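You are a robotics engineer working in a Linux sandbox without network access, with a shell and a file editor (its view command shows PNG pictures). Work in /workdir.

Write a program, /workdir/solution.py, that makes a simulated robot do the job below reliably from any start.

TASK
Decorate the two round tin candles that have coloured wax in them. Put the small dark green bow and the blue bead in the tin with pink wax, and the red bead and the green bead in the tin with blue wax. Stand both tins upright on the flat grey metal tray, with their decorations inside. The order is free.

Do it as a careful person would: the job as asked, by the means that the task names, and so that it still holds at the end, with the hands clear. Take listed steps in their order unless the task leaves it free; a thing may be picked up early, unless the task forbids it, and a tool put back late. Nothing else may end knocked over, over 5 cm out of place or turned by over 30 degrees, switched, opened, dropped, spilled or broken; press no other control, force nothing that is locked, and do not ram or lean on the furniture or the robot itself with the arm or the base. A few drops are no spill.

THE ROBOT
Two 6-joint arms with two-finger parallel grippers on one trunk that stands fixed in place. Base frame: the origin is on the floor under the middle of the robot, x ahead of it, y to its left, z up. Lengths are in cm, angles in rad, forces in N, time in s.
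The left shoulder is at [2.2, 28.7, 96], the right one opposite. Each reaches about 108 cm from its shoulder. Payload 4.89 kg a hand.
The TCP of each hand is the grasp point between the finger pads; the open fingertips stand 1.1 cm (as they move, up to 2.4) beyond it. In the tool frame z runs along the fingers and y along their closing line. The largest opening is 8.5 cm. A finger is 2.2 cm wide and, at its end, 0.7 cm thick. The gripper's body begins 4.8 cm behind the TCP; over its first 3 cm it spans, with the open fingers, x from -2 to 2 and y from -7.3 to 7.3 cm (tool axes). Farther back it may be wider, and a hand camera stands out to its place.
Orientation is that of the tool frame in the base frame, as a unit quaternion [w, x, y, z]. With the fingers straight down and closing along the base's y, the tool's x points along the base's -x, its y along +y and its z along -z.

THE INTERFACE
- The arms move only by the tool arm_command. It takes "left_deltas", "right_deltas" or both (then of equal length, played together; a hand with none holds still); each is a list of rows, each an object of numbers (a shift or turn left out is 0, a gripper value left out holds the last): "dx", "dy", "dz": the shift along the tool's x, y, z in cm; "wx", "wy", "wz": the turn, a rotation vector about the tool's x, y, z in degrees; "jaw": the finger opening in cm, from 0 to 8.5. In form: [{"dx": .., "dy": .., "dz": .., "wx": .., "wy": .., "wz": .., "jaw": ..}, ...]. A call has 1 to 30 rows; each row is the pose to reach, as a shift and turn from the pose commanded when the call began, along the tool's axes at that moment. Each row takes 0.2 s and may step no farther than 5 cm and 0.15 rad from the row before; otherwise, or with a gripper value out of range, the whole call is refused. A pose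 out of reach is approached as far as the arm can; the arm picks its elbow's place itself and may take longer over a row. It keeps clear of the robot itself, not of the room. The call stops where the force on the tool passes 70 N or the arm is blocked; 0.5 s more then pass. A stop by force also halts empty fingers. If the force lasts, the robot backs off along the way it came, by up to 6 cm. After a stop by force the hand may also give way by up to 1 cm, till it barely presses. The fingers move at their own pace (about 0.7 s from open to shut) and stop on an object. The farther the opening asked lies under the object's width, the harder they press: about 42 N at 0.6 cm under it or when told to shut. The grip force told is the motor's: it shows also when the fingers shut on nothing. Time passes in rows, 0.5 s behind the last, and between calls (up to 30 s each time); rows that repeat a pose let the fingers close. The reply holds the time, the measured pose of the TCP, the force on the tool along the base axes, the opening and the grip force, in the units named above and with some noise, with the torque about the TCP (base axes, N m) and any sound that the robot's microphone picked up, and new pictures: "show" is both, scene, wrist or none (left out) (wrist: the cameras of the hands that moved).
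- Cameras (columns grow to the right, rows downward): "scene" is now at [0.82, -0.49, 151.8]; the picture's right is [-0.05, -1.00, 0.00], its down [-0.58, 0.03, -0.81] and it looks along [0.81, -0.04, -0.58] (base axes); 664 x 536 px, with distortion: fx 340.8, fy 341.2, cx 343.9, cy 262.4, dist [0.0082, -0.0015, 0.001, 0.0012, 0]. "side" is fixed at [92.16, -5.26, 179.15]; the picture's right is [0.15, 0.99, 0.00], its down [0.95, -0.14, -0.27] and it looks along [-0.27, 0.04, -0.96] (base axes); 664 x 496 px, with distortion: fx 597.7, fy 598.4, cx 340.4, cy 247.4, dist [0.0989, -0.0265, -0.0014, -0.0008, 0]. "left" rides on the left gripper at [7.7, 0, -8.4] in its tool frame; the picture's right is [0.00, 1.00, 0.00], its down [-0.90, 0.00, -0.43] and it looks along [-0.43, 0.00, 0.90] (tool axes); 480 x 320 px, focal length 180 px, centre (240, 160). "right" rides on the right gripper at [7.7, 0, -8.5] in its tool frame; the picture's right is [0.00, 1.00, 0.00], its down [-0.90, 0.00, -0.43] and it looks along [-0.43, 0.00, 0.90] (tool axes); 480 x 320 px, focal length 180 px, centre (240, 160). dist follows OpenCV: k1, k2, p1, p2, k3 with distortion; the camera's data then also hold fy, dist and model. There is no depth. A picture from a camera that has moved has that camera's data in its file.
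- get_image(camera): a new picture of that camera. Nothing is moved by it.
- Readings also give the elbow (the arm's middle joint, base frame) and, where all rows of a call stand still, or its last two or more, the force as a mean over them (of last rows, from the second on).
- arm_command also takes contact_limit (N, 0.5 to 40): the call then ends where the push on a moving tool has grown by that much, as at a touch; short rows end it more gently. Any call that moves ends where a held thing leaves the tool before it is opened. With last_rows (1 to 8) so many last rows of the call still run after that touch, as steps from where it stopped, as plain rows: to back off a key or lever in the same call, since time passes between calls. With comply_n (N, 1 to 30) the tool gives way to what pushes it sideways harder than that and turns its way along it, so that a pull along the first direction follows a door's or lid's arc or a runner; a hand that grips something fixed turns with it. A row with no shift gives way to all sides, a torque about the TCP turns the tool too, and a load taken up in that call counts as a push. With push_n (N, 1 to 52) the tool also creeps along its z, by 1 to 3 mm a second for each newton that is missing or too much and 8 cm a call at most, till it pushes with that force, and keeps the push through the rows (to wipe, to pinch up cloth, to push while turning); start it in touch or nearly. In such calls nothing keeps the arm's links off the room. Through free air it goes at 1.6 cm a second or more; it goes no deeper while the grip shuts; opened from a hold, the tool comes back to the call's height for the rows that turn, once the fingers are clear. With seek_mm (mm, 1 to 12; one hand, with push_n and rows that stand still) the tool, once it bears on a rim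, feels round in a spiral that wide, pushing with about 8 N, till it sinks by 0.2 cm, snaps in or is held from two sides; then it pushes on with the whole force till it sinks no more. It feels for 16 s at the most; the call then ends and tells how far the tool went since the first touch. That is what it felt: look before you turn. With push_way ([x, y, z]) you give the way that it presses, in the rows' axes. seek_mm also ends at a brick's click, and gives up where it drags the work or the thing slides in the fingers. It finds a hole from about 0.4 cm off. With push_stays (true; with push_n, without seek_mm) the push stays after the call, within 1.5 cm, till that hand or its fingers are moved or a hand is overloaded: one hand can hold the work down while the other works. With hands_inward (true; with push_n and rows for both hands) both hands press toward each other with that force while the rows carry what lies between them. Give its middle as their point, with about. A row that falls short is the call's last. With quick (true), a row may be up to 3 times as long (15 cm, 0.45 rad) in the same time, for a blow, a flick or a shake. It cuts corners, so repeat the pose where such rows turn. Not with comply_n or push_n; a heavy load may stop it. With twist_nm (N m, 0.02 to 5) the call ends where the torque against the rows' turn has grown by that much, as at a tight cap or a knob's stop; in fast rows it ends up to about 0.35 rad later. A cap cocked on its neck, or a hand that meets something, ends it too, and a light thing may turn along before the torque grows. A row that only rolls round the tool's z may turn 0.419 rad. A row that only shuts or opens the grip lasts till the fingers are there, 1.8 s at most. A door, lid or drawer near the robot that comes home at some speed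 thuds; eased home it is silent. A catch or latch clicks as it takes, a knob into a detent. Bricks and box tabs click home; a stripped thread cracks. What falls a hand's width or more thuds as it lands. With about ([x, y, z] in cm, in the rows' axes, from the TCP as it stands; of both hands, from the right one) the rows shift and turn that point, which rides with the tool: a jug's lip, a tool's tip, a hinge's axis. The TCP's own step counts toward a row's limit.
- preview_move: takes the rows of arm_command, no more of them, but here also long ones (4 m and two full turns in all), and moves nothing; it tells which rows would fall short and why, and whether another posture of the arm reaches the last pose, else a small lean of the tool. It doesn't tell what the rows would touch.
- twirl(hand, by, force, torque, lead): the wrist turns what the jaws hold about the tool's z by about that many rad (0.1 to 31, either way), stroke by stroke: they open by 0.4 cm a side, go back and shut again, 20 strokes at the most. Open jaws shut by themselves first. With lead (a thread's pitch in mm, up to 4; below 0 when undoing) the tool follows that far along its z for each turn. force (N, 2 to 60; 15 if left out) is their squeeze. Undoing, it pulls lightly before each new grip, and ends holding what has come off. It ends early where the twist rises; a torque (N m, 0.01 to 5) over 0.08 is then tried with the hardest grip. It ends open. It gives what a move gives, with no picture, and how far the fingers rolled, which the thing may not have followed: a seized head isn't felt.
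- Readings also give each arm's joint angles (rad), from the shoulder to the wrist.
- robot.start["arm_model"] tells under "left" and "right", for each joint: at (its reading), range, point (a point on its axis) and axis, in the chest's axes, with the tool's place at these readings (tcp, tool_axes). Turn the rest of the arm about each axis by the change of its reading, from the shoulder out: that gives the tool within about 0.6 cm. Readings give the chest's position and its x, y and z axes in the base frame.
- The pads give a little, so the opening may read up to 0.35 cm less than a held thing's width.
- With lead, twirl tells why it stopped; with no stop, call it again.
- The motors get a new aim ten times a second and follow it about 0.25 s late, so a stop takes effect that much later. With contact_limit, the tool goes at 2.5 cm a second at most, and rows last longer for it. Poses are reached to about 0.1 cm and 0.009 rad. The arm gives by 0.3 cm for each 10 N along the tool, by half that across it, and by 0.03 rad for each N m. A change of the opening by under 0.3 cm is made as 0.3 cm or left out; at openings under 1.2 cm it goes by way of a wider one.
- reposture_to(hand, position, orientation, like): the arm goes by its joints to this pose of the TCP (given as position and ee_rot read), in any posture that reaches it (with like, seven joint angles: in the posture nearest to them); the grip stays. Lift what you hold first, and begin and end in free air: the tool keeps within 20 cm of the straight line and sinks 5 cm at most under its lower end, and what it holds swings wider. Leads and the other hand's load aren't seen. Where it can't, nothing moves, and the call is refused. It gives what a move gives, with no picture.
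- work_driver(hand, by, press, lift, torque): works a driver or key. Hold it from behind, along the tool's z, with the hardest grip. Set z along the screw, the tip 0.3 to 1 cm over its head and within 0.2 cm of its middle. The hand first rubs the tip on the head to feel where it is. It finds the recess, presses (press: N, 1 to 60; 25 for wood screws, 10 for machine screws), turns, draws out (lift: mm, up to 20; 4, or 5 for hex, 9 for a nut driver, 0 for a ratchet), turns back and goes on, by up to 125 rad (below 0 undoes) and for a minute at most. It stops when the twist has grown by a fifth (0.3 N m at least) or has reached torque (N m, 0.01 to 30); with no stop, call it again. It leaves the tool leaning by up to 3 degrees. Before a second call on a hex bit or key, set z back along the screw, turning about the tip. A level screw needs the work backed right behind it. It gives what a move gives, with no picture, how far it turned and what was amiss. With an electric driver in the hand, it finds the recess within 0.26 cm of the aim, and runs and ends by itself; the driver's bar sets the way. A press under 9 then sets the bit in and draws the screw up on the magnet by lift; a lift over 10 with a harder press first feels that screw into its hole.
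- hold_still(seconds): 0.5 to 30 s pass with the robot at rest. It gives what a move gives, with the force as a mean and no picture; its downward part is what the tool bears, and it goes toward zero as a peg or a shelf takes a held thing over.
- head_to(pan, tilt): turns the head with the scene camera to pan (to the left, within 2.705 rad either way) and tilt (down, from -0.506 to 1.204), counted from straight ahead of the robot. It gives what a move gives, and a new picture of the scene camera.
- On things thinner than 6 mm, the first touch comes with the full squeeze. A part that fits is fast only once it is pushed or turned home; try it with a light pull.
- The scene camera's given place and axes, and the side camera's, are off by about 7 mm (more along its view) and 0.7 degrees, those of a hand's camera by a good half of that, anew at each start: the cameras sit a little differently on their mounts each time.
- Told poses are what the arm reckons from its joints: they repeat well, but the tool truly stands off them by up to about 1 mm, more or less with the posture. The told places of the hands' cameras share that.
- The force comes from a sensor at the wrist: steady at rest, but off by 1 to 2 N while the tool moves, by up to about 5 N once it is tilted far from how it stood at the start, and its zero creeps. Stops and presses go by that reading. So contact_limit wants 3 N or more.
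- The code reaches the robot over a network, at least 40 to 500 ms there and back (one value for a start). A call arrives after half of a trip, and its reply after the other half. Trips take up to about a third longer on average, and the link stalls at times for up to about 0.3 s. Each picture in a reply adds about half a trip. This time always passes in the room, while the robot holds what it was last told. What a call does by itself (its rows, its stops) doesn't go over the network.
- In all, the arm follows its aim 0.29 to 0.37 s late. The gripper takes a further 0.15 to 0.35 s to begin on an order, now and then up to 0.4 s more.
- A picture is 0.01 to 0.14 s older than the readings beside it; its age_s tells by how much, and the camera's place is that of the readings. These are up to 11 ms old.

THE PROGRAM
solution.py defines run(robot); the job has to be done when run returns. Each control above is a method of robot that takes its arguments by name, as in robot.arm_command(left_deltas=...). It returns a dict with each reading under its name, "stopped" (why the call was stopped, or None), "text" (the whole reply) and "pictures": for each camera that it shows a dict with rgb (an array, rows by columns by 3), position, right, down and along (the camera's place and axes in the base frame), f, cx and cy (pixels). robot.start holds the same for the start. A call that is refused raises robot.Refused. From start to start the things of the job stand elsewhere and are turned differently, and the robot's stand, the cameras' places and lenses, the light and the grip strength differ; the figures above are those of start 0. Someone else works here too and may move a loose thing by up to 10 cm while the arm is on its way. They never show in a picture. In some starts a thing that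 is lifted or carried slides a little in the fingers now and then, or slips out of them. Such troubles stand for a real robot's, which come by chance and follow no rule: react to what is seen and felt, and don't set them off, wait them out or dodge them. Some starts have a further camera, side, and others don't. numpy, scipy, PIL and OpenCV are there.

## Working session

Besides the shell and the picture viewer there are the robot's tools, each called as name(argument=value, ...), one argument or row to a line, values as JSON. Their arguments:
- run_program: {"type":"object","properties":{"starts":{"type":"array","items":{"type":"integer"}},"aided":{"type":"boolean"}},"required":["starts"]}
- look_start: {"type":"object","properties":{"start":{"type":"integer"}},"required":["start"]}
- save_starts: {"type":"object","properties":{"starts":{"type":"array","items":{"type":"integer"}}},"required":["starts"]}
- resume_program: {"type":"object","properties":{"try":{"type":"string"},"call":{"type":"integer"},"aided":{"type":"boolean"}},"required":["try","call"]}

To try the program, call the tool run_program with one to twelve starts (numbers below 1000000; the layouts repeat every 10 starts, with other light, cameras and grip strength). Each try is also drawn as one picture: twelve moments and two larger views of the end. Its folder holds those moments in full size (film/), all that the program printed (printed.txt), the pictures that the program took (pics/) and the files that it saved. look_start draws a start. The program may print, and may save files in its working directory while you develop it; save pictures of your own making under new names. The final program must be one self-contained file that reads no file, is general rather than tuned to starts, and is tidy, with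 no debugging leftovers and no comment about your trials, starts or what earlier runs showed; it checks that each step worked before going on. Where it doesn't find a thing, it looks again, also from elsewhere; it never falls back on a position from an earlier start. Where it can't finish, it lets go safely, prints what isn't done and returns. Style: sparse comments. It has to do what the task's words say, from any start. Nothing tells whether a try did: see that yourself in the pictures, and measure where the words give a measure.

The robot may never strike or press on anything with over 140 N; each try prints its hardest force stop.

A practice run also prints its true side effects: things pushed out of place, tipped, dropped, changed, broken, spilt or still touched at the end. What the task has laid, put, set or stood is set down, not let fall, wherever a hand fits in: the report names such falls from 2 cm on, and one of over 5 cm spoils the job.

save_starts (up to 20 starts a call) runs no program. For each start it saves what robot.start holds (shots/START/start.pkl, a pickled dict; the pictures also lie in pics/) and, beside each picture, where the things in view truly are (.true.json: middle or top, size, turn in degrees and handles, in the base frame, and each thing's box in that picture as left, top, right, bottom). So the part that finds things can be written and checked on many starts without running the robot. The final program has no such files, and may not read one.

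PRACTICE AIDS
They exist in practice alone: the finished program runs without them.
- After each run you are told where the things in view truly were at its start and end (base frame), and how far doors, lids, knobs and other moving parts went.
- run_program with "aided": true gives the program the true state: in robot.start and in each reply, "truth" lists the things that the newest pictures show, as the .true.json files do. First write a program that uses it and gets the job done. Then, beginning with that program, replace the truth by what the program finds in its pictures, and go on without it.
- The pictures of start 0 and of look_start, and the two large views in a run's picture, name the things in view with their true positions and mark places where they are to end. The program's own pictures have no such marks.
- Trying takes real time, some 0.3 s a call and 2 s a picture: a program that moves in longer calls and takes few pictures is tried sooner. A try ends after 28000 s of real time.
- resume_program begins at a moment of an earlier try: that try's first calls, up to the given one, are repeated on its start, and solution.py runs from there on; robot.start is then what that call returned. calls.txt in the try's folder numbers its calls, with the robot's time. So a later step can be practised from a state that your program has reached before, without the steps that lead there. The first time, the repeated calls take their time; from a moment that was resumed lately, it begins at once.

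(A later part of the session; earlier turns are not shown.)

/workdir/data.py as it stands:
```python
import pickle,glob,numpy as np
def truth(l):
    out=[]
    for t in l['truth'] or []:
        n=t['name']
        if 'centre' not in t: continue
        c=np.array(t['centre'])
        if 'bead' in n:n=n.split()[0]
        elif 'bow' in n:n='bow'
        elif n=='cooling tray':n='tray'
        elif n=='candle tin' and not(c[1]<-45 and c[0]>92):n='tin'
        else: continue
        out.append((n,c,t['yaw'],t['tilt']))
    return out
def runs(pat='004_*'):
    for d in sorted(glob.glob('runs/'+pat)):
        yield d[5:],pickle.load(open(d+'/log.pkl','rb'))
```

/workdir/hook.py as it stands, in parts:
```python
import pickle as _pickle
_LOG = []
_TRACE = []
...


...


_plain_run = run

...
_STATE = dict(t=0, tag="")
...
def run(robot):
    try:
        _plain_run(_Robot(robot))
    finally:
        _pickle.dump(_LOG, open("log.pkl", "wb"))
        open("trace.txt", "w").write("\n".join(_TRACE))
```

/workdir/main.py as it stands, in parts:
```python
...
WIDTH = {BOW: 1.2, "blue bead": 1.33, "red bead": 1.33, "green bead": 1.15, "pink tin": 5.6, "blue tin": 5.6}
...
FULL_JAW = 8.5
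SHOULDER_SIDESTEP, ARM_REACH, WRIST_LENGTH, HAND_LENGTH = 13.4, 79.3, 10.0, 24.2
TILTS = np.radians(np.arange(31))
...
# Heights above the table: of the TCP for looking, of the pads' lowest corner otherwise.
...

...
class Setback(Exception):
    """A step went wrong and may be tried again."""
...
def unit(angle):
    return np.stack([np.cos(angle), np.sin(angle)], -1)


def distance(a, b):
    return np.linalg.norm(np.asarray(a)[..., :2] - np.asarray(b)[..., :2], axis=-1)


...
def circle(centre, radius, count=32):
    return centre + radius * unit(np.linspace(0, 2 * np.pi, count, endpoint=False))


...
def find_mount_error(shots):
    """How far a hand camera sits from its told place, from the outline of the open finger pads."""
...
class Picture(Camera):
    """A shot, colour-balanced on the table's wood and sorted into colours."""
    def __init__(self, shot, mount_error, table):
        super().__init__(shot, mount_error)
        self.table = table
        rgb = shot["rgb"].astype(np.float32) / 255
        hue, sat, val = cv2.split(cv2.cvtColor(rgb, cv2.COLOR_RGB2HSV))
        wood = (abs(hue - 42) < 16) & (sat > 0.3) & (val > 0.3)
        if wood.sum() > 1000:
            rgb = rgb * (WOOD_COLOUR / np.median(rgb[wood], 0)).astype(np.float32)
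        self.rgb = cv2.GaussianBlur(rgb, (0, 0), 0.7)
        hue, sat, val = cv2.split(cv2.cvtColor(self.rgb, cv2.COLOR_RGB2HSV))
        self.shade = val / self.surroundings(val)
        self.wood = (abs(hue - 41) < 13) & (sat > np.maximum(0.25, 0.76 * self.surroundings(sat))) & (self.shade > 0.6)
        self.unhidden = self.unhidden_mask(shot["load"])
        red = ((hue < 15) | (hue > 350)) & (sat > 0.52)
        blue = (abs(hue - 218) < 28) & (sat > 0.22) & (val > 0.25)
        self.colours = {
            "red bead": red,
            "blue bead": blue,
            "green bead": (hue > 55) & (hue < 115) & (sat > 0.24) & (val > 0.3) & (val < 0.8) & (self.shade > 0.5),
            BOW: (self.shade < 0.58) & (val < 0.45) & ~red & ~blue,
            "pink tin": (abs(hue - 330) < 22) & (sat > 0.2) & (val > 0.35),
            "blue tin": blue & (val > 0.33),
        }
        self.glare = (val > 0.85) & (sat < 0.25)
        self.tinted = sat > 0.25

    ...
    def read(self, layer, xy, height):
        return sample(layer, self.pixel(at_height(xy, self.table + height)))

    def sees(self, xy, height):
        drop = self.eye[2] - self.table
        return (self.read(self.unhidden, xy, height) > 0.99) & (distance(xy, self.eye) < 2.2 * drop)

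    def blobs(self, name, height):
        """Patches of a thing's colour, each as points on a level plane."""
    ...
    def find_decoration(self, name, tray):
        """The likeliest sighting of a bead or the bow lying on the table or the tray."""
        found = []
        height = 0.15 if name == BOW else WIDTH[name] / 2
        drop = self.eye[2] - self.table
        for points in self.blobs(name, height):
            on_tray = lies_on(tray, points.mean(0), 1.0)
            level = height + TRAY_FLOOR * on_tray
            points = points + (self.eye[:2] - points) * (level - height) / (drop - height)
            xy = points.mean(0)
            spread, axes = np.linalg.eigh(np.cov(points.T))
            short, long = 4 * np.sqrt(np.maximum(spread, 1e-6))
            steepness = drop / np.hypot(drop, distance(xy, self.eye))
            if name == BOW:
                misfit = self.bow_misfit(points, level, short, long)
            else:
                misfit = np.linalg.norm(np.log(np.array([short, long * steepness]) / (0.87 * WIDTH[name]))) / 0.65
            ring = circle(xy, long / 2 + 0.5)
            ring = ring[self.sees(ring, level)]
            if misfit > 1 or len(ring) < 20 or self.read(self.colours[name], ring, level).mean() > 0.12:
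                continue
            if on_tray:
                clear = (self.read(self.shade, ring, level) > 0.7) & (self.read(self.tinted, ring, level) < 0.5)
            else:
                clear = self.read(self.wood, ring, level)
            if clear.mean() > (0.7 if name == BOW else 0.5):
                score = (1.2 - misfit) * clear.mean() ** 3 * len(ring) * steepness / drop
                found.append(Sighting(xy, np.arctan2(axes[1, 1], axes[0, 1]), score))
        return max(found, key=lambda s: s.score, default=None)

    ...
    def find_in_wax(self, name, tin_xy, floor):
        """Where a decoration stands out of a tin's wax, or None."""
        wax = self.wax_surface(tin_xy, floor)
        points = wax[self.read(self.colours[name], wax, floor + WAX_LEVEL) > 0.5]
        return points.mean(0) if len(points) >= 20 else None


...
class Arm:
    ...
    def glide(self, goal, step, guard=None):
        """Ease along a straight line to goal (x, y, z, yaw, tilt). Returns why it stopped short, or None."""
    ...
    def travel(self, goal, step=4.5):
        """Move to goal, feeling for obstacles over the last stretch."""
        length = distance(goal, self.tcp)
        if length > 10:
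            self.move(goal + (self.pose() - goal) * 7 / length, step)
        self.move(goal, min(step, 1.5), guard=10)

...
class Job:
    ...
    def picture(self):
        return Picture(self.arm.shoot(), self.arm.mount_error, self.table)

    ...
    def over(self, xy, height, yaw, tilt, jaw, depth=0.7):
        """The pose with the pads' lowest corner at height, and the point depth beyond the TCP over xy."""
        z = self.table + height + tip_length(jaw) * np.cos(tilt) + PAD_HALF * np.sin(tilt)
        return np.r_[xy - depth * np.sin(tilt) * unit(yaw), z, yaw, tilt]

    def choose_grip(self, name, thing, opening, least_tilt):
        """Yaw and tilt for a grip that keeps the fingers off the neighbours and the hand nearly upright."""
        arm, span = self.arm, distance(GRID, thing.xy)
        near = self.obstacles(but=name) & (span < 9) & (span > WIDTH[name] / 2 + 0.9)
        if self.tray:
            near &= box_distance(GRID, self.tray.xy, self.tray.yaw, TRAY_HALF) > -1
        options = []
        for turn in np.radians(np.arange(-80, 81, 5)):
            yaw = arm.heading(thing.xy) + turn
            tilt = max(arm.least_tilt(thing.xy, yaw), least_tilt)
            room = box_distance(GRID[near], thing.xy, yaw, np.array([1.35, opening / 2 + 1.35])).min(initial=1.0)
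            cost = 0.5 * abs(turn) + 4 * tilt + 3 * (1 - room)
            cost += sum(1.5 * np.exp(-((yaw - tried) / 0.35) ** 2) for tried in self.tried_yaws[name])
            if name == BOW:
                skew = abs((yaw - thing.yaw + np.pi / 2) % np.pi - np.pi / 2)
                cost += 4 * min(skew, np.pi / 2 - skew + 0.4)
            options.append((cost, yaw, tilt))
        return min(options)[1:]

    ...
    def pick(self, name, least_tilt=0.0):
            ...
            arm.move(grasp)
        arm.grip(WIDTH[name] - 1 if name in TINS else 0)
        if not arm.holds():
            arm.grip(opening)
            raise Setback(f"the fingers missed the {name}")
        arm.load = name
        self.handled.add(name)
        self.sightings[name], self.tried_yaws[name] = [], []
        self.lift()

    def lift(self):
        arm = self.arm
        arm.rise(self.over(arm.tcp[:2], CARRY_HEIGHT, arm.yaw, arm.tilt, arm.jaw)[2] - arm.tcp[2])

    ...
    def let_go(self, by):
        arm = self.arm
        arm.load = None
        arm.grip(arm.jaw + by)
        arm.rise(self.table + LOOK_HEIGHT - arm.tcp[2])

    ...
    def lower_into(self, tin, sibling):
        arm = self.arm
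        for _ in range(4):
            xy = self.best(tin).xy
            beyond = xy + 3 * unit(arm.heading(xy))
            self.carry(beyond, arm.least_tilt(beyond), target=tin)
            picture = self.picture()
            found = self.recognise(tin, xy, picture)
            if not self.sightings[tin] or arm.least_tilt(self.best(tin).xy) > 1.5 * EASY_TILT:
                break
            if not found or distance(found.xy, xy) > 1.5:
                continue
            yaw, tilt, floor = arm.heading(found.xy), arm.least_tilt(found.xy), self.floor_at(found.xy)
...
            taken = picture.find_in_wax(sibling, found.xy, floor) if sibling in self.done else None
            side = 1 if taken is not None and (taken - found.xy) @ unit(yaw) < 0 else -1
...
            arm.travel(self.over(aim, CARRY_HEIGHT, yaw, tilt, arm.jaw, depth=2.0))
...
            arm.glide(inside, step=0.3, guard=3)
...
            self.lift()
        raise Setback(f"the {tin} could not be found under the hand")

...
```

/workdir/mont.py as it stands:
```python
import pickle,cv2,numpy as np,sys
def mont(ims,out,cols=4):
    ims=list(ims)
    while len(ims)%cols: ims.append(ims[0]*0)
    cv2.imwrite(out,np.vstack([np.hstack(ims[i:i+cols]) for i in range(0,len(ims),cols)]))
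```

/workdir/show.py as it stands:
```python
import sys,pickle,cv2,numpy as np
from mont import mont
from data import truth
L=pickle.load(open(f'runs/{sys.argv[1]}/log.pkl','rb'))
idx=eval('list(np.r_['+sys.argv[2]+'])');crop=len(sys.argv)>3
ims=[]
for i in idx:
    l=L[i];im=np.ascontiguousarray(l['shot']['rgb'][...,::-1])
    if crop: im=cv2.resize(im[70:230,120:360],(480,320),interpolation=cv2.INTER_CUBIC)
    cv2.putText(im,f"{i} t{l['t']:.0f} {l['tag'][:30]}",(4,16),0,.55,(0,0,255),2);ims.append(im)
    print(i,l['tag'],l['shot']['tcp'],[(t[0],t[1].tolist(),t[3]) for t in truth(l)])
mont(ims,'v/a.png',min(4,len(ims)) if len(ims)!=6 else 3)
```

```bash
cd /workdir && python3 - <<'E'
s=open('main.py').read()
def rep(a,b):
    global s
    assert s.count(a)==1,(a,s.count(a))
    s=s.replace(a,b)
rep('13.4, 80.0, 10.0, 24.2','13.4, 79.3, 10.0, 24.2')
rep('SURVEY_HEIGHT, LOOK_HEIGHT, CARRY_HEIGHT, RELEASE_HEIGHT, TIN_GRIP_HEIGHT = 18.5, 7.5, 3.6, 1.6, 0.4','SURVEY_HEIGHT, LOOK_HEIGHT, CARRY_HEIGHT, TIN_GRIP_HEIGHT = 18.5, 7.5, 3.6, 0.4')
rep('np.pi / 2 - skew + 0.25)','np.pi / 2 - skew + 0.4)')
a=s.index("            # Off the wick and away");b=s.index("            self.lift()\n        raise Setback(f\"the {tin} could")
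s=s[:a]+'''            # The fingers thicken upward and would wedge in the tin: the wider they stand, the less deep they go.
            height, play = (np.interp(arm.jaw, [1.4, 2.0], values) for values in ([1.95, 2.45], [0.35, 0.2]))
            taken = picture.find_in_wax(sibling, found.xy, floor) if sibling in self.done else None
            side = 1 if taken is not None and (taken - found.xy) @ unit(yaw) < 0 else -1
            aim = found.xy + side * play * unit(yaw)
            arm.travel(self.over(aim, CARRY_HEIGHT, yaw, tilt, arm.jaw, depth=2.0))
            inside = self.over(aim, floor + height, yaw, tilt, arm.jaw, depth=2.0)
            arm.glide(inside, step=0.3, guard=3)
            if arm.tcp[2] < inside[2] + 0.3:
                return self.let_go(0.5)
'''+s[b:]
open('main.py','w').write(s)
h=open('hook.py').read()
h=h.replace('_LOG = []\n','''_LOG = []
_TRACE = []
_say = print


def print(*a):
    line = " ".join(map(str, a))
    _TRACE.append(line)
    if not line.startswith((" ", "[")):
        _say(f"{_STATE['t']:.0f} #{len(_LOG)}", line[:150])


''').replace('''        _pickle.dump(_LOG, open("log.pkl", "wb"))''','''        _pickle.dump(_LOG, open("log.pkl", "wb"))
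        open("trace.txt", "w").write("\\n".join(_TRACE))''')
open('hook.py','w').write(h)
E
cat main.py hook.py > solution.py; python3 ev.py main '005*' | tail -1
```

```text
{('FP', 'bow'): 1, ('FP', 'blue bead'): 5, ('FP', 'green bead'): 1} 11
```

View /workdir/v/a.png

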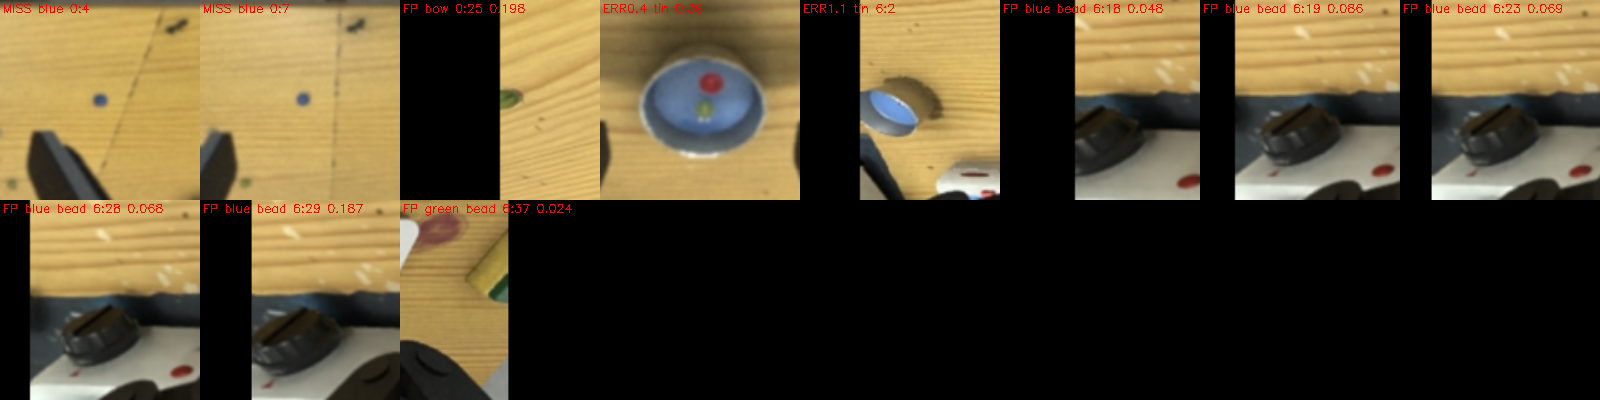

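```bash
cd /workdir && cat > feat2.py <<'E'
import main as S,numpy as np,sys
from data import *
import cv2
np.set_printoptions(precision=2,suppress=True,linewidth=190)
def shot(l): return l.get('shot') or dict(l['pic'],tcp=l['pose'][0],tool=l['pose'][1],jaw=l['width'],load=None)
for n in('blue bead','green bead'):
  good=[]
  for name,L in runs(sys.argv[1]):
    me={h:S.find_mount_error([shot(l) for l in L if l['hand']==h and l['tag']=='survey'][:4]) for h in('left','right')}
    for i,l in enumerate(L):
        P=S.Picture(shot(l),me[l['hand']],75.);T=truth(l);h=S.WIDTH[n]/2
        hs=cv2.cvtColor(P.rgb,cv2.COLOR_RGB2HSV)
        hit=False
        for pts in P.blobs(n,h):
            xy=pts.mean(0);sp,ax=np.linalg.eigh(np.cov(pts.T));sh,lo=4*np.sqrt(np.maximum(sp,1e-6))
            drop=P.eye[2]-75;st=drop/np.hypot(drop,S.distance(xy,P.eye))
            mis=np.linalg.norm(np.log(np.array([sh,lo*st])/(.87*S.WIDTH[n])))/.65
            ring=S.circle(xy,lo/2+.5);ring=ring[P.sees(ring,h)]
            if len(ring)<20:continue
            clear=P.read(P.wood,ring,h).mean()
            ok=any(t[0]==n.split()[0] and np.linalg.norm(t[1][:2]-xy)<1.2 and t[1][2]<75.85 for t in T)
            f=np.array([mis,clear,len(pts),np.median(P.read(hs[...,0],pts,h)),np.median(P.read(hs[...,1],pts,h)),np.median(P.read(hs[...,2],pts,h)),P.read(hs[...,2],pts,h).max(),st])
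            if ok:good.append(f);hit=True
            if ok and mis>1 or not ok and mis<1 and clear>.5 and not any(t[0]==n.split()[0] and np.linalg.norm(t[1][:2]-xy)<4 for t in T):print(n,name,i,'TRUE' if ok else 'FP',xy,f)
  print(n,'mis clear n hue sat val vmax st');print(np.percentile(good,[0,2,10,50,90,100],axis=0))
E
python3 feat2.py '00[45]*'
```

```text
blue bead 004_start4 6 FP [102.48 -54.56] [  0.46   0.5   41.   204.81   0.33   0.31   0.36   0.6 ]
blue bead 004_start5 3 TRUE [81.    2.83] [  1.01   0.63  12.   221.05   0.37   0.46   0.53   0.75]
blue bead 005_start0 4 TRUE [ 73.64 -15.01] [  1.01   0.83  16.   217.26   0.36   0.44   0.48   0.75]
blue bead 005_start0 7 TRUE [ 73.6  -14.74] [  1.01   0.8   14.   221.99   0.34   0.48   0.53   0.86]
blue bead 005_start6 18 FP [101.64 -48.13] [  0.92   0.57  83.   200.74   0.31   0.32   0.35   0.49]
blue bead 005_start6 19 FP [101.5  -39.75] [  0.82   0.53 112.   196.37   0.26   0.29   0.35   0.65]
blue bead 005_start6 19 FP [101.69 -48.55] [  0.94   0.67  73.   201.94   0.32   0.32   0.39   0.53]
blue bead 005_start6 23 FP [101.71 -48.56] [  0.92   0.61  75.   200.82   0.3    0.32   0.39   0.53]
blue bead 005_start6 28 FP [101.71 -48.63] [  0.94   0.62  72.   200.74   0.32   0.33   0.39   0.53]
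blue bead 005_start6 29 FP [101.4  -39.16] [  0.91   0.6  209.   197.63   0.3    0.28   0.38   0.59]
blue bead 005_start6 29 FP [101.69 -48.33] [  0.28   0.56 120.   201.48   0.34   0.32   0.39   0.46]
blue bead mis clear n hue sat val vmax st
[[  0.02   0.63  12.   213.9    0.34   0.39   0.48   0.52]
 [  0.04   0.76  14.36 214.54   0.36   0.41   0.5    0.56]
 [  0.06   0.94  28.6  215.17   0.4    0.42   0.54   0.61]
 [  0.16   1.    76.   217.14   0.48   0.47   0.62   0.82]
 [  0.46   1.   183.   218.72   0.55   0.52   0.73   0.94]
 [  1.01   1.   318.   221.99   0.59   0.57   0.85   0.98]]
green bead 005_start0 4 TRUE [ 85.09 -22.47] [ 1.06  1.    8.   58.56  0.44  0.5   0.53  0.68]
green bead 005_start6 2 FP [103.55  56.63] [ 0.94  0.7  15.   75.73  0.31  0.44  0.55  0.44]
green bead 005_start6 37 FP [103.53  56.72] [ 0.99  0.7  12.   67.38  0.29  0.42  0.49  0.44]
green bead mis clear n hue sat val vmax st
[[  0.01   0.85   8.    57.67   0.42   0.47   0.53   0.48]
 [  0.04   0.93  12.    59.03   0.43   0.49   0.53   0.51]
 [  0.06   0.98  17.7   61.02   0.44   0.5    0.55   0.61]
 [  0.24   1.    50.5   65.77   0.47   0.52   0.6    0.78]
 [  0.48   1.   137.    71.03   0.5    0.55   0.67   0.95]
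 [  1.06   1.   312.    73.86   0.52   0.58   0.76   1.  ]]
```

```bash
cd /workdir && python3 - <<'E'
s=open('main.py').read()
def rep(a,b):
    global s
    assert s.count(a)==1,(a,s.count(a))
    s=s.replace(a,b)
rep('"blue bead": blue,','"blue bead": blue & (abs(hue - 219) < 13) & (val > 0.3),')
rep('(0.87 * WIDTH[name]))) / 0.65','(0.85 * WIDTH[name]))) / 0.75')
open('main.py','w').write(s)
E
cat main.py hook.py > solution.py; python3 ev.py main '00[45]*' | tail -11
```

```text
('blue', 'close') 48 err [0.09 0.23 0.46] rad -0.06 yaw [0. 0. 0.] miss 0 / 43
('blue', 'survey') 70 err [0.19 0.57 0.65] rad -0.06 yaw [0. 0. 0.] miss 0 / 55
('bow', 'close') 54 err [0.12 0.26 0.3 ] rad -0.06 yaw [1.45 5.88 8.57] miss 0 / 43
('bow', 'survey') 83 err [0.22 0.6  0.87] rad 0.05 yaw [1.85 8.07 9.66] miss 0 / 67
('green', 'close') 57 err [0.12 0.26 0.42] rad -0.09 yaw [0. 0. 0.] miss 0 / 47
('green', 'survey') 81 err [0.2  0.54 0.77] rad -0.02 yaw [0. 0. 0.] miss 0 / 61
('red', 'close') 50 err [0.09 0.32 0.5 ] rad -0.07 yaw [0. 0. 0.] miss 0 / 41
('red', 'survey') 72 err [0.18 0.48 0.69] rad -0.02 yaw [0. 0. 0.] miss 0 / 51
('tin', 'close') 112 err [0.1  0.31 0.52] rad 0.0 yaw [0. 0. 0.] miss 0 / 76
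('tin', 'survey') 135 err [0.23 0.75 1.14] rad -0.05 yaw [0. 0. 0.] miss 0 / 86
{('FP', 'blue tin'): 1, ('FP', 'bow'): 1, ('FP', 'green bead'): 1} 14
```

run_program(
  starts=[101,102,103,104,105,107,108,109],
  aided=true,
)

```text
start 101: the program ran to its end; ended at 445 s after 218 calls; force stops 0; side effects: none; picture: runs/012_start101/film.png
truly, at the start (base frame, cm): green resin bow middle [89.9, 16.2, 75.2], turned 41.0 degrees; candle tin middle [77.6, -6.7, 76.3], turned 34.0 degrees; blue glass bead middle [69.7, -19.5, 75.7], turned -127.0 degrees; cooling tray middle [71.2, 32.9, 75.6], turned 168.0 degrees; red glass bead middle [63.1, 2.7, 75.7], turned 25.0 degrees; candle tin middle [83.9, -29.1, 76.3], turned -151.0 degrees; green glass bead middle [72.0, -13.6, 75.6], turned -42.0 degrees; cream glass bead middle [73.0, -25.0, 75.5], turned -90.0 degrees; kitchen scale tare button middle [88.9, 27.5, 76.9], slid to -0.0 (shut 0.0, open 0.2)
truly, at the end (base frame, cm): green resin bow middle [71.7, 36.6, 76.0], turned -59.0 degrees; candle tin middle [72.4, 37.6, 76.7], turned 60.0 degrees; blue glass bead middle [73.3, 36.5, 76.4], turned -37.0 degrees; cooling tray middle [71.2, 32.9, 75.6], turned 168.0 degrees; red glass bead middle [69.7, 26.9, 76.4], turned -22.0 degrees; candle tin middle [70.2, 28.3, 76.7], turned -104.0 degrees; green glass bead middle [70.9, 28.7, 76.3], turned 12.0 degrees
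truly, parts that move: kitchen scale tare button slides from 0 (shut) to 2 (open) mm: -0 at the start, -0 to -0 on the way, -0 at the end; orange socket button slides from 0 (shut) to 3 (open) mm: -0 at the start, -0 to -0 on the way, -0 at the end; red socket button slides from 0 (shut) to 3 (open) mm: -0 at the start, -0 to -0 on the way, -0 at the end; green socket button slides from 0 (shut) to 3 (open) mm: -0 at the start, -0 to -0 on the way, -0 at the end; hot plate dial turns from 0 (shut) to 243 (open) degrees: 0 at the start, 0 to 0 on the way, 0 at the end; blue socket button slides from 0 (shut) to 3 (open) mm: -0 at the start, -0 to -0 on the way, -0 at the end; yellow socket button slides from 0 (shut) to 3 (open) mm: -0 at the start, -0 to -0 on the way, -0 at the end
445 #47 Done: both tins stand on the tray with their decorations inside.

start 102: the program ran to its end; ended at 379 s after 185 calls; force stops 0; side effects: none; picture: runs/012_start102/film.png
truly, at the start (base frame, cm): green resin bow middle [87.8, 0.3, 75.2], turned 154.0 degrees; candle tin middle [79.2, 2.2, 76.3], turned 128.0 degrees; blue glass bead middle [64.0, 1.6, 75.7], turned 124.0 degrees; cooling tray middle [70.6, 22.0, 75.6], turned 125.0 degrees; red glass bead middle [63.7, -9.9, 75.7], turned 124.0 degrees; candle tin middle [94.6, -22.8, 76.3], turned -6.0 degrees; green glass bead middle [73.4, -7.4, 75.6], turned 80.0 degrees; kitchen scale tare button middle [88.9, 27.5, 76.9], slid to -0.0 (shut 0.0, open 0.2); cream glass bead middle [73.0, -25.0, 75.5], turned -90.0 degrees
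truly, at the end (base frame, cm): green resin bow middle [73.6, 24.0, 76.5], turned -175.0 degrees; candle tin middle [74.6, 24.4, 76.7], turned 149.0 degrees; blue glass bead middle [75.5, 23.5, 76.5], turned 142.0 degrees; cooling tray middle [70.6, 22.0, 75.6], turned 125.0 degrees; red glass bead middle [65.7, 18.4, 76.5], turned 136.0 degrees; candle tin middle [66.6, 19.1, 76.7], turned 26.0 degrees; green glass bead middle [67.4, 18.9, 76.4], turned 99.0 degrees
truly, parts that move: kitchen scale tare button slides from 0 (shut) to 2 (open) mm: -0 at the start, -0 to -0 on the way, -0 at the end; orange socket button slides from 0 (shut) to 3 (open) mm: -0 at the start, -0 to -0 on the way, -0 at the end; red socket button slides from 0 (shut) to 3 (open) mm: -0 at the start, -0 to -0 on the way, -0 at the end; green socket button slides from 0 (shut) to 3 (open) mm: -0 at the start, -0 to -0 on the way, -0 at the end; yellow socket button slides from 0 (shut) to 3 (open) mm: -0 at the start, -0 to -0 on the way, -0 at the end; hot plate dial turns from 0 (shut) to 243 (open) degrees: 0 at the start, 0 to 0 on the way, 0 at the end; blue socket button slides from 0 (shut) to 3 (open) mm: -0 at the start, -0 to -0 on the way, -0 at the end
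379 #39 Done: both tins stand on the tray with their decorations inside.

start 103: the program ran to its end; ended at 417 s after 184 calls; force stops 0; side effects: none; picture: runs/012_start103/film.png
truly, at the start (base frame, cm): green resin bow middle [87.1, 12.2, 75.2], turned 177.0 degrees; candle tin middle [86.4, -7.3, 76.3], turned -25.0 degrees; blue glass bead middle [61.9, -16.8, 75.7], turned -9.0 degrees; cooling tray middle [74.3, 19.9, 75.6], turned -165.0 degrees; red glass bead middle [77.1, -34.2, 75.7], turned 43.0 degrees; candle tin middle [75.9, -12.0, 76.3], turned -22.0 degrees; green glass bead middle [71.5, -19.9, 75.6], turned -64.0 degrees; cream glass bead middle [73.0, -25.0, 75.5], turned -90.0 degrees
truly, at the end (base frame, cm): green resin bow middle [72.6, 23.5, 76.4], turned 165.0 degrees; candle tin middle [72.9, 24.2, 76.7], turned -4.0 degrees; blue glass bead middle [73.5, 25.0, 76.5], turned 13.0 degrees; cooling tray middle [74.3, 19.9, 75.6], turned -165.0 degrees; red glass bead middle [74.1, 14.2, 76.5], turned 55.0 degrees; candle tin middle [75.2, 14.9, 76.7], turned -4.0 degrees; green glass bead middle [76.1, 15.3, 76.4], turned -67.0 degrees
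truly, parts that move: kitchen scale tare button slides from 0 (shut) to 2 (open) mm: -0 at the start, -0 to -0 on the way, -0 at the end; orange socket button slides from 0 (shut) to 3 (open) mm: -0 at the start, -0 to -0 on the way, -0 at the end; red socket button slides from 0 (shut) to 3 (open) mm: -0 at the start, -0 to -0 on the way, -0 at the end; green socket button slides from 0 (shut) to 3 (open) mm: -0 at the start, -0 to -0 on the way, -0 at the end; yellow socket button slides from 0 (shut) to 3 (open) mm: -0 at the start, -0 to -0 on the way, -0 at the end; hot plate dial turns from 0 (shut) to 243 (open) degrees: 0 at the start, 0 to 0 on the way, 0 at the end; blue socket button slides from 0 (shut) to 3 (open) mm: -0 at the start, -0 to -0 on the way, -0 at the end
417 #39 Done: both tins stand on the tray with their decorations inside.

start 104: the program ran to its end; ended at 405 s after 190 calls; force stops 0; side effects: none; picture: runs/012_start104/film.png
truly, at the start (base frame, cm): green resin bow middle [78.6, -20.6, 75.2], turned -42.0 degrees; candle tin middle [91.7, -3.9, 76.3], turned -155.0 degrees; blue glass bead middle [87.6, -28.3, 75.7], turned 11.0 degrees; cooling tray middle [75.3, 8.6, 75.6], turned 156.0 degrees; red glass bead middle [67.9, -27.3, 75.7], turned 166.0 degrees; candle tin middle [89.3, -18.6, 76.3], turned -127.0 degrees; green glass bead middle [80.5, -9.8, 75.6], turned 64.0 degrees; cream glass bead middle [78.0, -30.0, 75.5], turned -90.0 degrees
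truly, at the end (base frame, cm): green resin bow middle [76.5, 11.9, 76.0], turned 1.0 degrees; candle tin middle [77.2, 12.9, 76.7], turned -147.0 degrees; blue glass bead middle [78.4, 13.2, 76.5], turned 42.0 degrees; cooling tray middle [75.3, 8.6, 75.6], turned 156.0 degrees; red glass bead middle [72.6, 4.3, 76.5], turned -173.0 degrees; candle tin middle [73.4, 4.1, 76.7], turned -109.0 degrees; green glass bead middle [74.2, 4.4, 76.4], turned 72.0 degrees
truly, parts that move: kitchen scale tare button slides from 0 (shut) to 2 (open) mm: -0 at the start, -0 to -0 on the way, -0 at the end; orange socket button slides from 0 (shut) to 3 (open) mm: -0 at the start, -0 to -0 on the way, -0 at the end; red socket button slides from 0 (shut) to 3 (open) mm: -0 at the start, -0 to -0 on the way, -0 at the end; green socket button slides from 0 (shut) to 3 (open) mm: -0 at the start, -0 to -0 on the way, -0 at the end; hot plate dial turns from 0 (shut) to 243 (open) degrees: 0 at the start, 0 to 0 on the way, 0 at the end; blue socket button slides from 0 (shut) to 3 (open) mm: -0 at the start, -0 to -0 on the way, -0 at the end; yellow socket button slides from 0 (shut) to 3 (open) mm: -0 at the start, -0 to -0 on the way, -0 at the end
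404 #44 Done: both tins stand on the tray with their decorations inside.

start 105: the program ran to its end; ended at 359 s after 199 calls; force stops 0; side effects: none; picture: runs/012_start105/film.png
truly, at the start (base frame, cm): green resin bow middle [81.3, -7.7, 75.2], turned -109.0 degrees; candle tin middle [77.2, 9.6, 76.3], turned -91.0 degrees; blue glass bead middle [81.2, 2.8, 75.7], turned 148.0 degrees; cooling tray middle [77.4, 34.7, 75.6], turned -68.0 degrees; red glass bead middle [74.3, -33.9, 75.7], turned -44.0 degrees; candle tin middle [87.1, -22.9, 76.3], turned 161.0 degrees; green glass bead middle [72.7, -14.4, 75.6], turned -2.0 degrees; cream glass bead middle [78.0, -25.0, 75.5], turned -90.0 degrees; kitchen scale tare button middle [93.9, 27.5, 76.9], slid to -0.0 (shut 0.0, open 0.2)
truly, at the end (base frame, cm): green resin bow middle [81.2, 35.3, 76.3], turned 41.0 degrees; candle tin middle [82.0, 36.1, 76.7], turned -71.0 degrees; blue glass bead middle [83.0, 36.8, 76.5], turned 163.0 degrees; cooling tray middle [77.4, 34.7, 75.6], turned -68.0 degrees; red glass bead middle [72.5, 31.8, 76.5], turned -26.0 degrees; candle tin middle [73.2, 32.5, 76.7], turned -157.0 degrees; green glass bead middle [73.6, 33.5, 76.4], turned -6.0 degrees
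truly, parts that move: kitchen scale tare button slides from 0 (shut) to 2 (open) mm: -0 at the start, -0 to -0 on the way, -0 at the end; orange socket button slides from 0 (shut) to 3 (open) mm: -0 at the start, -0 to -0 on the way, -0 at the end; green socket button slides from 0 (shut) to 3 (open) mm: -0 at the start, -0 to -0 on the way, -0 at the end; yellow socket button slides from 0 (shut) to 3 (open) mm: -0 at the start, -0 to -0 on the way, -0 at the end; red socket button slides from 0 (shut) to 3 (open) mm: -0 at the start, -0 to -0 on the way, -0 at the end; blue socket button slides from 0 (shut) to 3 (open) mm: -0 at the start, -0 to -0 on the way, -0 at the end; hot plate dial turns from 0 (shut) to 243 (open) degrees: 0 at the start, 0 to 0 on the way, 0 at the end
359 #41 Done: both tins stand on the tray with their decorations inside.

start 107: the program ran to its end; ended at 453 s after 240 calls; force stops 0; side effects: none; picture: runs/012_start107/film.png
truly, at the start (base frame, cm): green resin bow middle [68.8, 27.2, 75.2], turned 35.0 degrees; candle tin middle [84.2, -1.5, 76.3], turned -25.0 degrees; blue glass bead middle [80.6, -15.3, 75.7], turned -108.0 degrees; cooling tray middle [83.0, 15.0, 75.6], turned -90.0 degrees; red glass bead middle [75.7, -19.9, 75.7], turned -16.0 degrees; candle tin middle [87.5, -26.7, 76.3], turned 14.0 degrees; green glass bead middle [78.2, -28.1, 75.6], turned 57.0 degrees; cream glass bead middle [78.0, -25.0, 75.5], turned -90.0 degrees
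truly, at the end (base frame, cm): green resin bow middle [77.7, 15.8, 76.4], turned -173.0 degrees; candle tin middle [78.2, 15.0, 76.7], turned -14.0 degrees; blue glass bead middle [79.2, 15.0, 76.5], turned -119.0 degrees; cooling tray middle [83.0, 15.0, 75.6], turned -90.0 degrees; red glass bead middle [87.7, 13.8, 76.5], turned 26.0 degrees; candle tin middle [87.8, 15.1, 76.7], turned 46.0 degrees; green glass bead middle [88.3, 15.8, 76.4], turned 145.0 degrees
truly, parts that move: kitchen scale tare button slides from 0 (shut) to 2 (open) mm: -0 at the start, -0 to -0 on the way, -0 at the end; orange socket button slides from 0 (shut) to 3 (open) mm: -0 at the start, -0 to -0 on the way, -0 at the end; red socket button slides from 0 (shut) to 3 (open) mm: -0 at the start, -0 to -0 on the way, -0 at the end; green socket button slides from 0 (shut) to 3 (open) mm: -0 at the start, -0 to -0 on the way, -0 at the end; yellow socket button slides from 0 (shut) to 3 (open) mm: -0 at the start, -0 to -0 on the way, -0 at the end; hot plate dial turns from 0 (shut) to 243 (open) degrees: 0 at the start, 0 to 0 on the way, 0 at the end; blue socket button slides from 0 (shut) to 3 (open) mm: -0 at the start, -0 to -0 on the way, -0 at the end
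127 #18 Trying again: the bow lies outside its tin
453 #51 Done: both tins stand on the tray with their decorations inside.

start 108: the program ran to its end; ended at 345 s after 188 calls; force stops 0; side effects: none; picture: runs/012_start108/film.png
truly, at the start (base frame, cm): green resin bow middle [73.5, -19.5, 75.2], turned 168.0 degrees; candle tin middle [69.3, -8.4, 76.3], turned 104.0 degrees; blue glass bead middle [79.2, -0.6, 75.7], turned -41.0 degrees; cooling tray middle [77.5, 14.4, 75.6], turned -50.0 degrees; red glass bead middle [87.0, -6.0, 75.7], turned 99.0 degrees; candle tin middle [86.6, -12.5, 76.3], turned -32.0 degrees; green glass bead middle [77.6, -21.6, 75.6], turned 50.0 degrees; cream glass bead middle [78.0, -30.0, 75.5], turned -90.0 degrees; hot plate dial middle [102.5, -52.1, 77.8], turned to 0.0 degrees (shut 0.0, open 243.0); steel stirring spoon middle [107.8, -48.9, 85.8], turned 28.0 degrees; steel melting pot middle [106.9, -47.1, 85.0], turned -97.0 degrees; hot plate plug middle [111.2, -28.0, 79.1], turned -95.0 degrees
truly, at the end (base frame, cm): green resin bow middle [80.1, 17.6, 76.4], turned 32.0 degrees; candle tin middle [80.8, 17.1, 76.7], turned 124.0 degrees; blue glass bead middle [80.4, 15.8, 76.5], turned -16.0 degrees; cooling tray middle [77.5, 14.4, 75.6], turned -50.0 degrees; red glass bead middle [72.6, 10.6, 76.5], turned 62.0 degrees; candle tin middle [73.3, 10.9, 76.7], turned -14.0 degrees; green glass bead middle [74.7, 11.2, 76.4], turned 60.0 degrees
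truly, parts that move: hot plate dial turns from 0 (shut) to 243 (open) degrees: 0 at the start, 0 to 0 on the way, 0 at the end; kitchen scale tare button slides from 0 (shut) to 2 (open) mm: -0 at the start, -0 to -0 on the way, -0 at the end; red socket button slides from 0 (shut) to 3 (open) mm: -0 at the start, -0 to -0 on the way, -0 at the end; green socket button slides from 0 (shut) to 3 (open) mm: -0 at the start, -0 to -0 on the way, -0 at the end; orange socket button slides from 0 (shut) to 3 (open) mm: -0 at the start, -0 to -0 on the way, -0 at the end; blue socket button slides from 0 (shut) to 3 (open) mm: -0 at the start, -0 to -0 on the way, -0 at the end; yellow socket button slides from 0 (shut) to 3 (open) mm: -0 at the start, -0 to -0 on the way, -0 at the end
345 #42 Done: both tins stand on the tray with their decorations inside.

start 109: the program ran to its end; ended at 382 s after 212 calls; force stops 0; side effects: none; picture: runs/012_start109/film.png
truly, at the start (base frame, cm): green resin bow middle [71.4, -4.1, 75.2], turned 170.0 degrees; candle tin middle [87.8, -12.7, 76.3], turned -170.0 degrees; blue glass bead middle [63.8, 1.0, 75.7], turned -105.0 degrees; cooling tray middle [70.2, 29.1, 75.6], turned 161.0 degrees; red glass bead middle [70.7, -23.9, 75.7], turned 178.0 degrees; candle tin middle [75.5, 6.0, 76.3], turned 168.0 degrees; green glass bead middle [86.9, 1.5, 75.6], turned -88.0 degrees; cream glass bead middle [73.0, -20.0, 75.5], turned -90.0 degrees
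truly, at the end (base frame, cm): green resin bow middle [71.0, 32.7, 76.0], turned 100.0 degrees; candle tin middle [71.8, 33.3, 76.7], turned -140.0 degrees; blue glass bead middle [72.8, 34.3, 76.5], turned -72.0 degrees; cooling tray middle [70.2, 29.1, 75.6], turned 161.0 degrees; red glass bead middle [67.6, 24.3, 76.5], turned -98.0 degrees; candle tin middle [68.5, 24.2, 76.7], turned -175.0 degrees; green glass bead middle [70.0, 24.0, 76.4], turned -165.0 degrees
truly, parts that move: kitchen scale tare button slides from 0 (shut) to 2 (open) mm: -0 at the start, -0 to -0 on the way, -0 at the end; red socket button slides from 0 (shut) to 3 (open) mm: -0 at the start, -0 to -0 on the way, -0 at the end; green socket button slides from 0 (shut) to 3 (open) mm: -0 at the start, -0 to -0 on the way, -0 at the end; yellow socket button slides from 0 (shut) to 3 (open) mm: -0 at the start, -0 to -0 on the way, -0 at the end; blue socket button slides from 0 (shut) to 3 (open) mm: -0 at the start, -0 to -0 on the way, -0 at the end; orange socket button slides from 0 (shut) to 3 (open) mm: -0 at the start, -0 to -0 on the way, -0 at the end; hot plate dial turns from 0 (shut) to 243 (open) degrees: 0 at the start, 0 to 0 on the way, 0 at the end
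382 #46 Done: both tins stand on the tray with their decorations inside.
```

```bash
cd /workdir; sed -n 4,24p runs/012_start107/trace.txt | cut -c1-130; python3 show.py 012_start107 8:13,17 c | cut -c1-150; grep -n "" runs/012_start107/calls.txt | sed -n 40,52p; grep -h -i "sound\|thud" runs/012*/trace.txt | head; grep -c "check_sunk" runs/012*/trace.txt
```

```text
[42 #4] right tour 
[52 #8] right decorate bow
[59 #8] left pick bow
      70.4 [68.76, 27.34, 82.63] jaw 3.5999999999999996 3.61 F [-0.2, -0.5, 0.2]  
      79.4 [68.78, 27.28, 77.3] jaw None 3.61 F [-0.2, -0.4, 0.3] stopped in row 11 (left hand): the force on the tool changed by 
      83.2 [68.8, 27.36, 77.52] jaw 0.0 1.23 F [-0.2, -1.1, -0.5]  
[85 #10] left lower_into pink tin blue bead
      98.4 [83.87, -1.39, 79.31] jaw 1.73 1.72 F [-0.3, -0.3, -0.3]  
[100 #11] left check_tin pink tin
[106 #13] left check_sunk bow
[106 #13] left tour 
Trying again: the bow lies outside its tin
[127 #18] left decorate bow
[127 #18] left pick bow
      130.1 [75.01, 1.32, 82.61] jaw 3.5999999999999996 3.63 F [-0.7, -0.6, -0.5]  
      139.1 [75.13, 1.28, 77.27] jaw None 3.63 F [-0.6, -0.9, 0.4] stopped in row 11 (left hand): the force on the tool changed by
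      143.1 [75.1, 1.25, 77.51] jaw 0.0 1.23 F [0.1, -0.3, -0.6]  
[145 #20] left lower_into pink tin blue bead
      156.6 [83.81, -1.38, 79.38] jaw 1.73 1.72 F [-0.3, -1.0, -0.4]  
[158 #21] left check_tin pink tin
[161 #22] left decorate blue bead
8 pick bow [68.76 27.34 82.61] [('bow', [68.8, 27.2, 75.2], 0), ('tin', [84.2, -1.5, 76.3], 0), ('blue', [80.6, -15.3, 75.7], 0), ('tray', [83.0, 15.0
9 pick bow [68.79 27.36 80.99] [('bow', [68.8, 27.2, 75.2], 0), ('tin', [84.2, -1.5, 76.3], 0), ('blue', [80.6, -15.3, 75.7], 0), ('tray', [83.0, 15.0
10 lower_into pink tin blue bead [86.99 -2.36 81.1 ] [('bow', [87.2, -2.4, 78.8], 7), ('tin', [84.2, -1.5, 76.3], 0), ('blue', [80.6, -15.3, 75.7], 0)
11 check_tin pink tin [84.19 -1.5  82.57] [('bow', [75.1, 1.3, 75.2], 0), ('tin', [84.2, -1.5, 76.3], 0), ('blue', [80.6, -15.3, 75.7], 0), ('tray', [
12 check_tin pink tin [87.68 -0.99 82.64] [('bow', [75.1, 1.3, 75.2], 0), ('tin', [84.2, -1.5, 76.3], 0), ('blue', [80.6, -15.3, 75.7], 0), ('tray', [
17 tour  [75.14  1.31 82.61] [('bow', [75.1, 1.3, 75.2], 0), ('tin', [84.2, -1.5, 76.3], 0), ('blue', [80.6, -15.3, 75.7], 0), ('tray', [83.0, 15.0, 7
40:40 88.4 s arm_command
41:41 92.0 s arm_command
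42:42 92.2 s get_image
43:43 94.3 s arm_command
44:44 96.9 s arm_command
45:45 98.4 s arm_command
46:46 100.1 s arm_command
47:47 102.2 s arm_command
48:48 103.2 s arm_command
49:49 103.3 s get_image
50:50 105.8 s arm_command
51:51 105.9 s get_image
52:52 107.8 s arm_command
runs/012_start101/trace.txt:1
runs/012_start102/trace.txt:0
runs/012_start103/trace.txt:0
runs/012_start104/trace.txt:1
runs/012_start105/trace.txt:0
runs/012_start107/trace.txt:1
runs/012_start108/trace.txt:0
runs/012_start109/trace.txt:0
```

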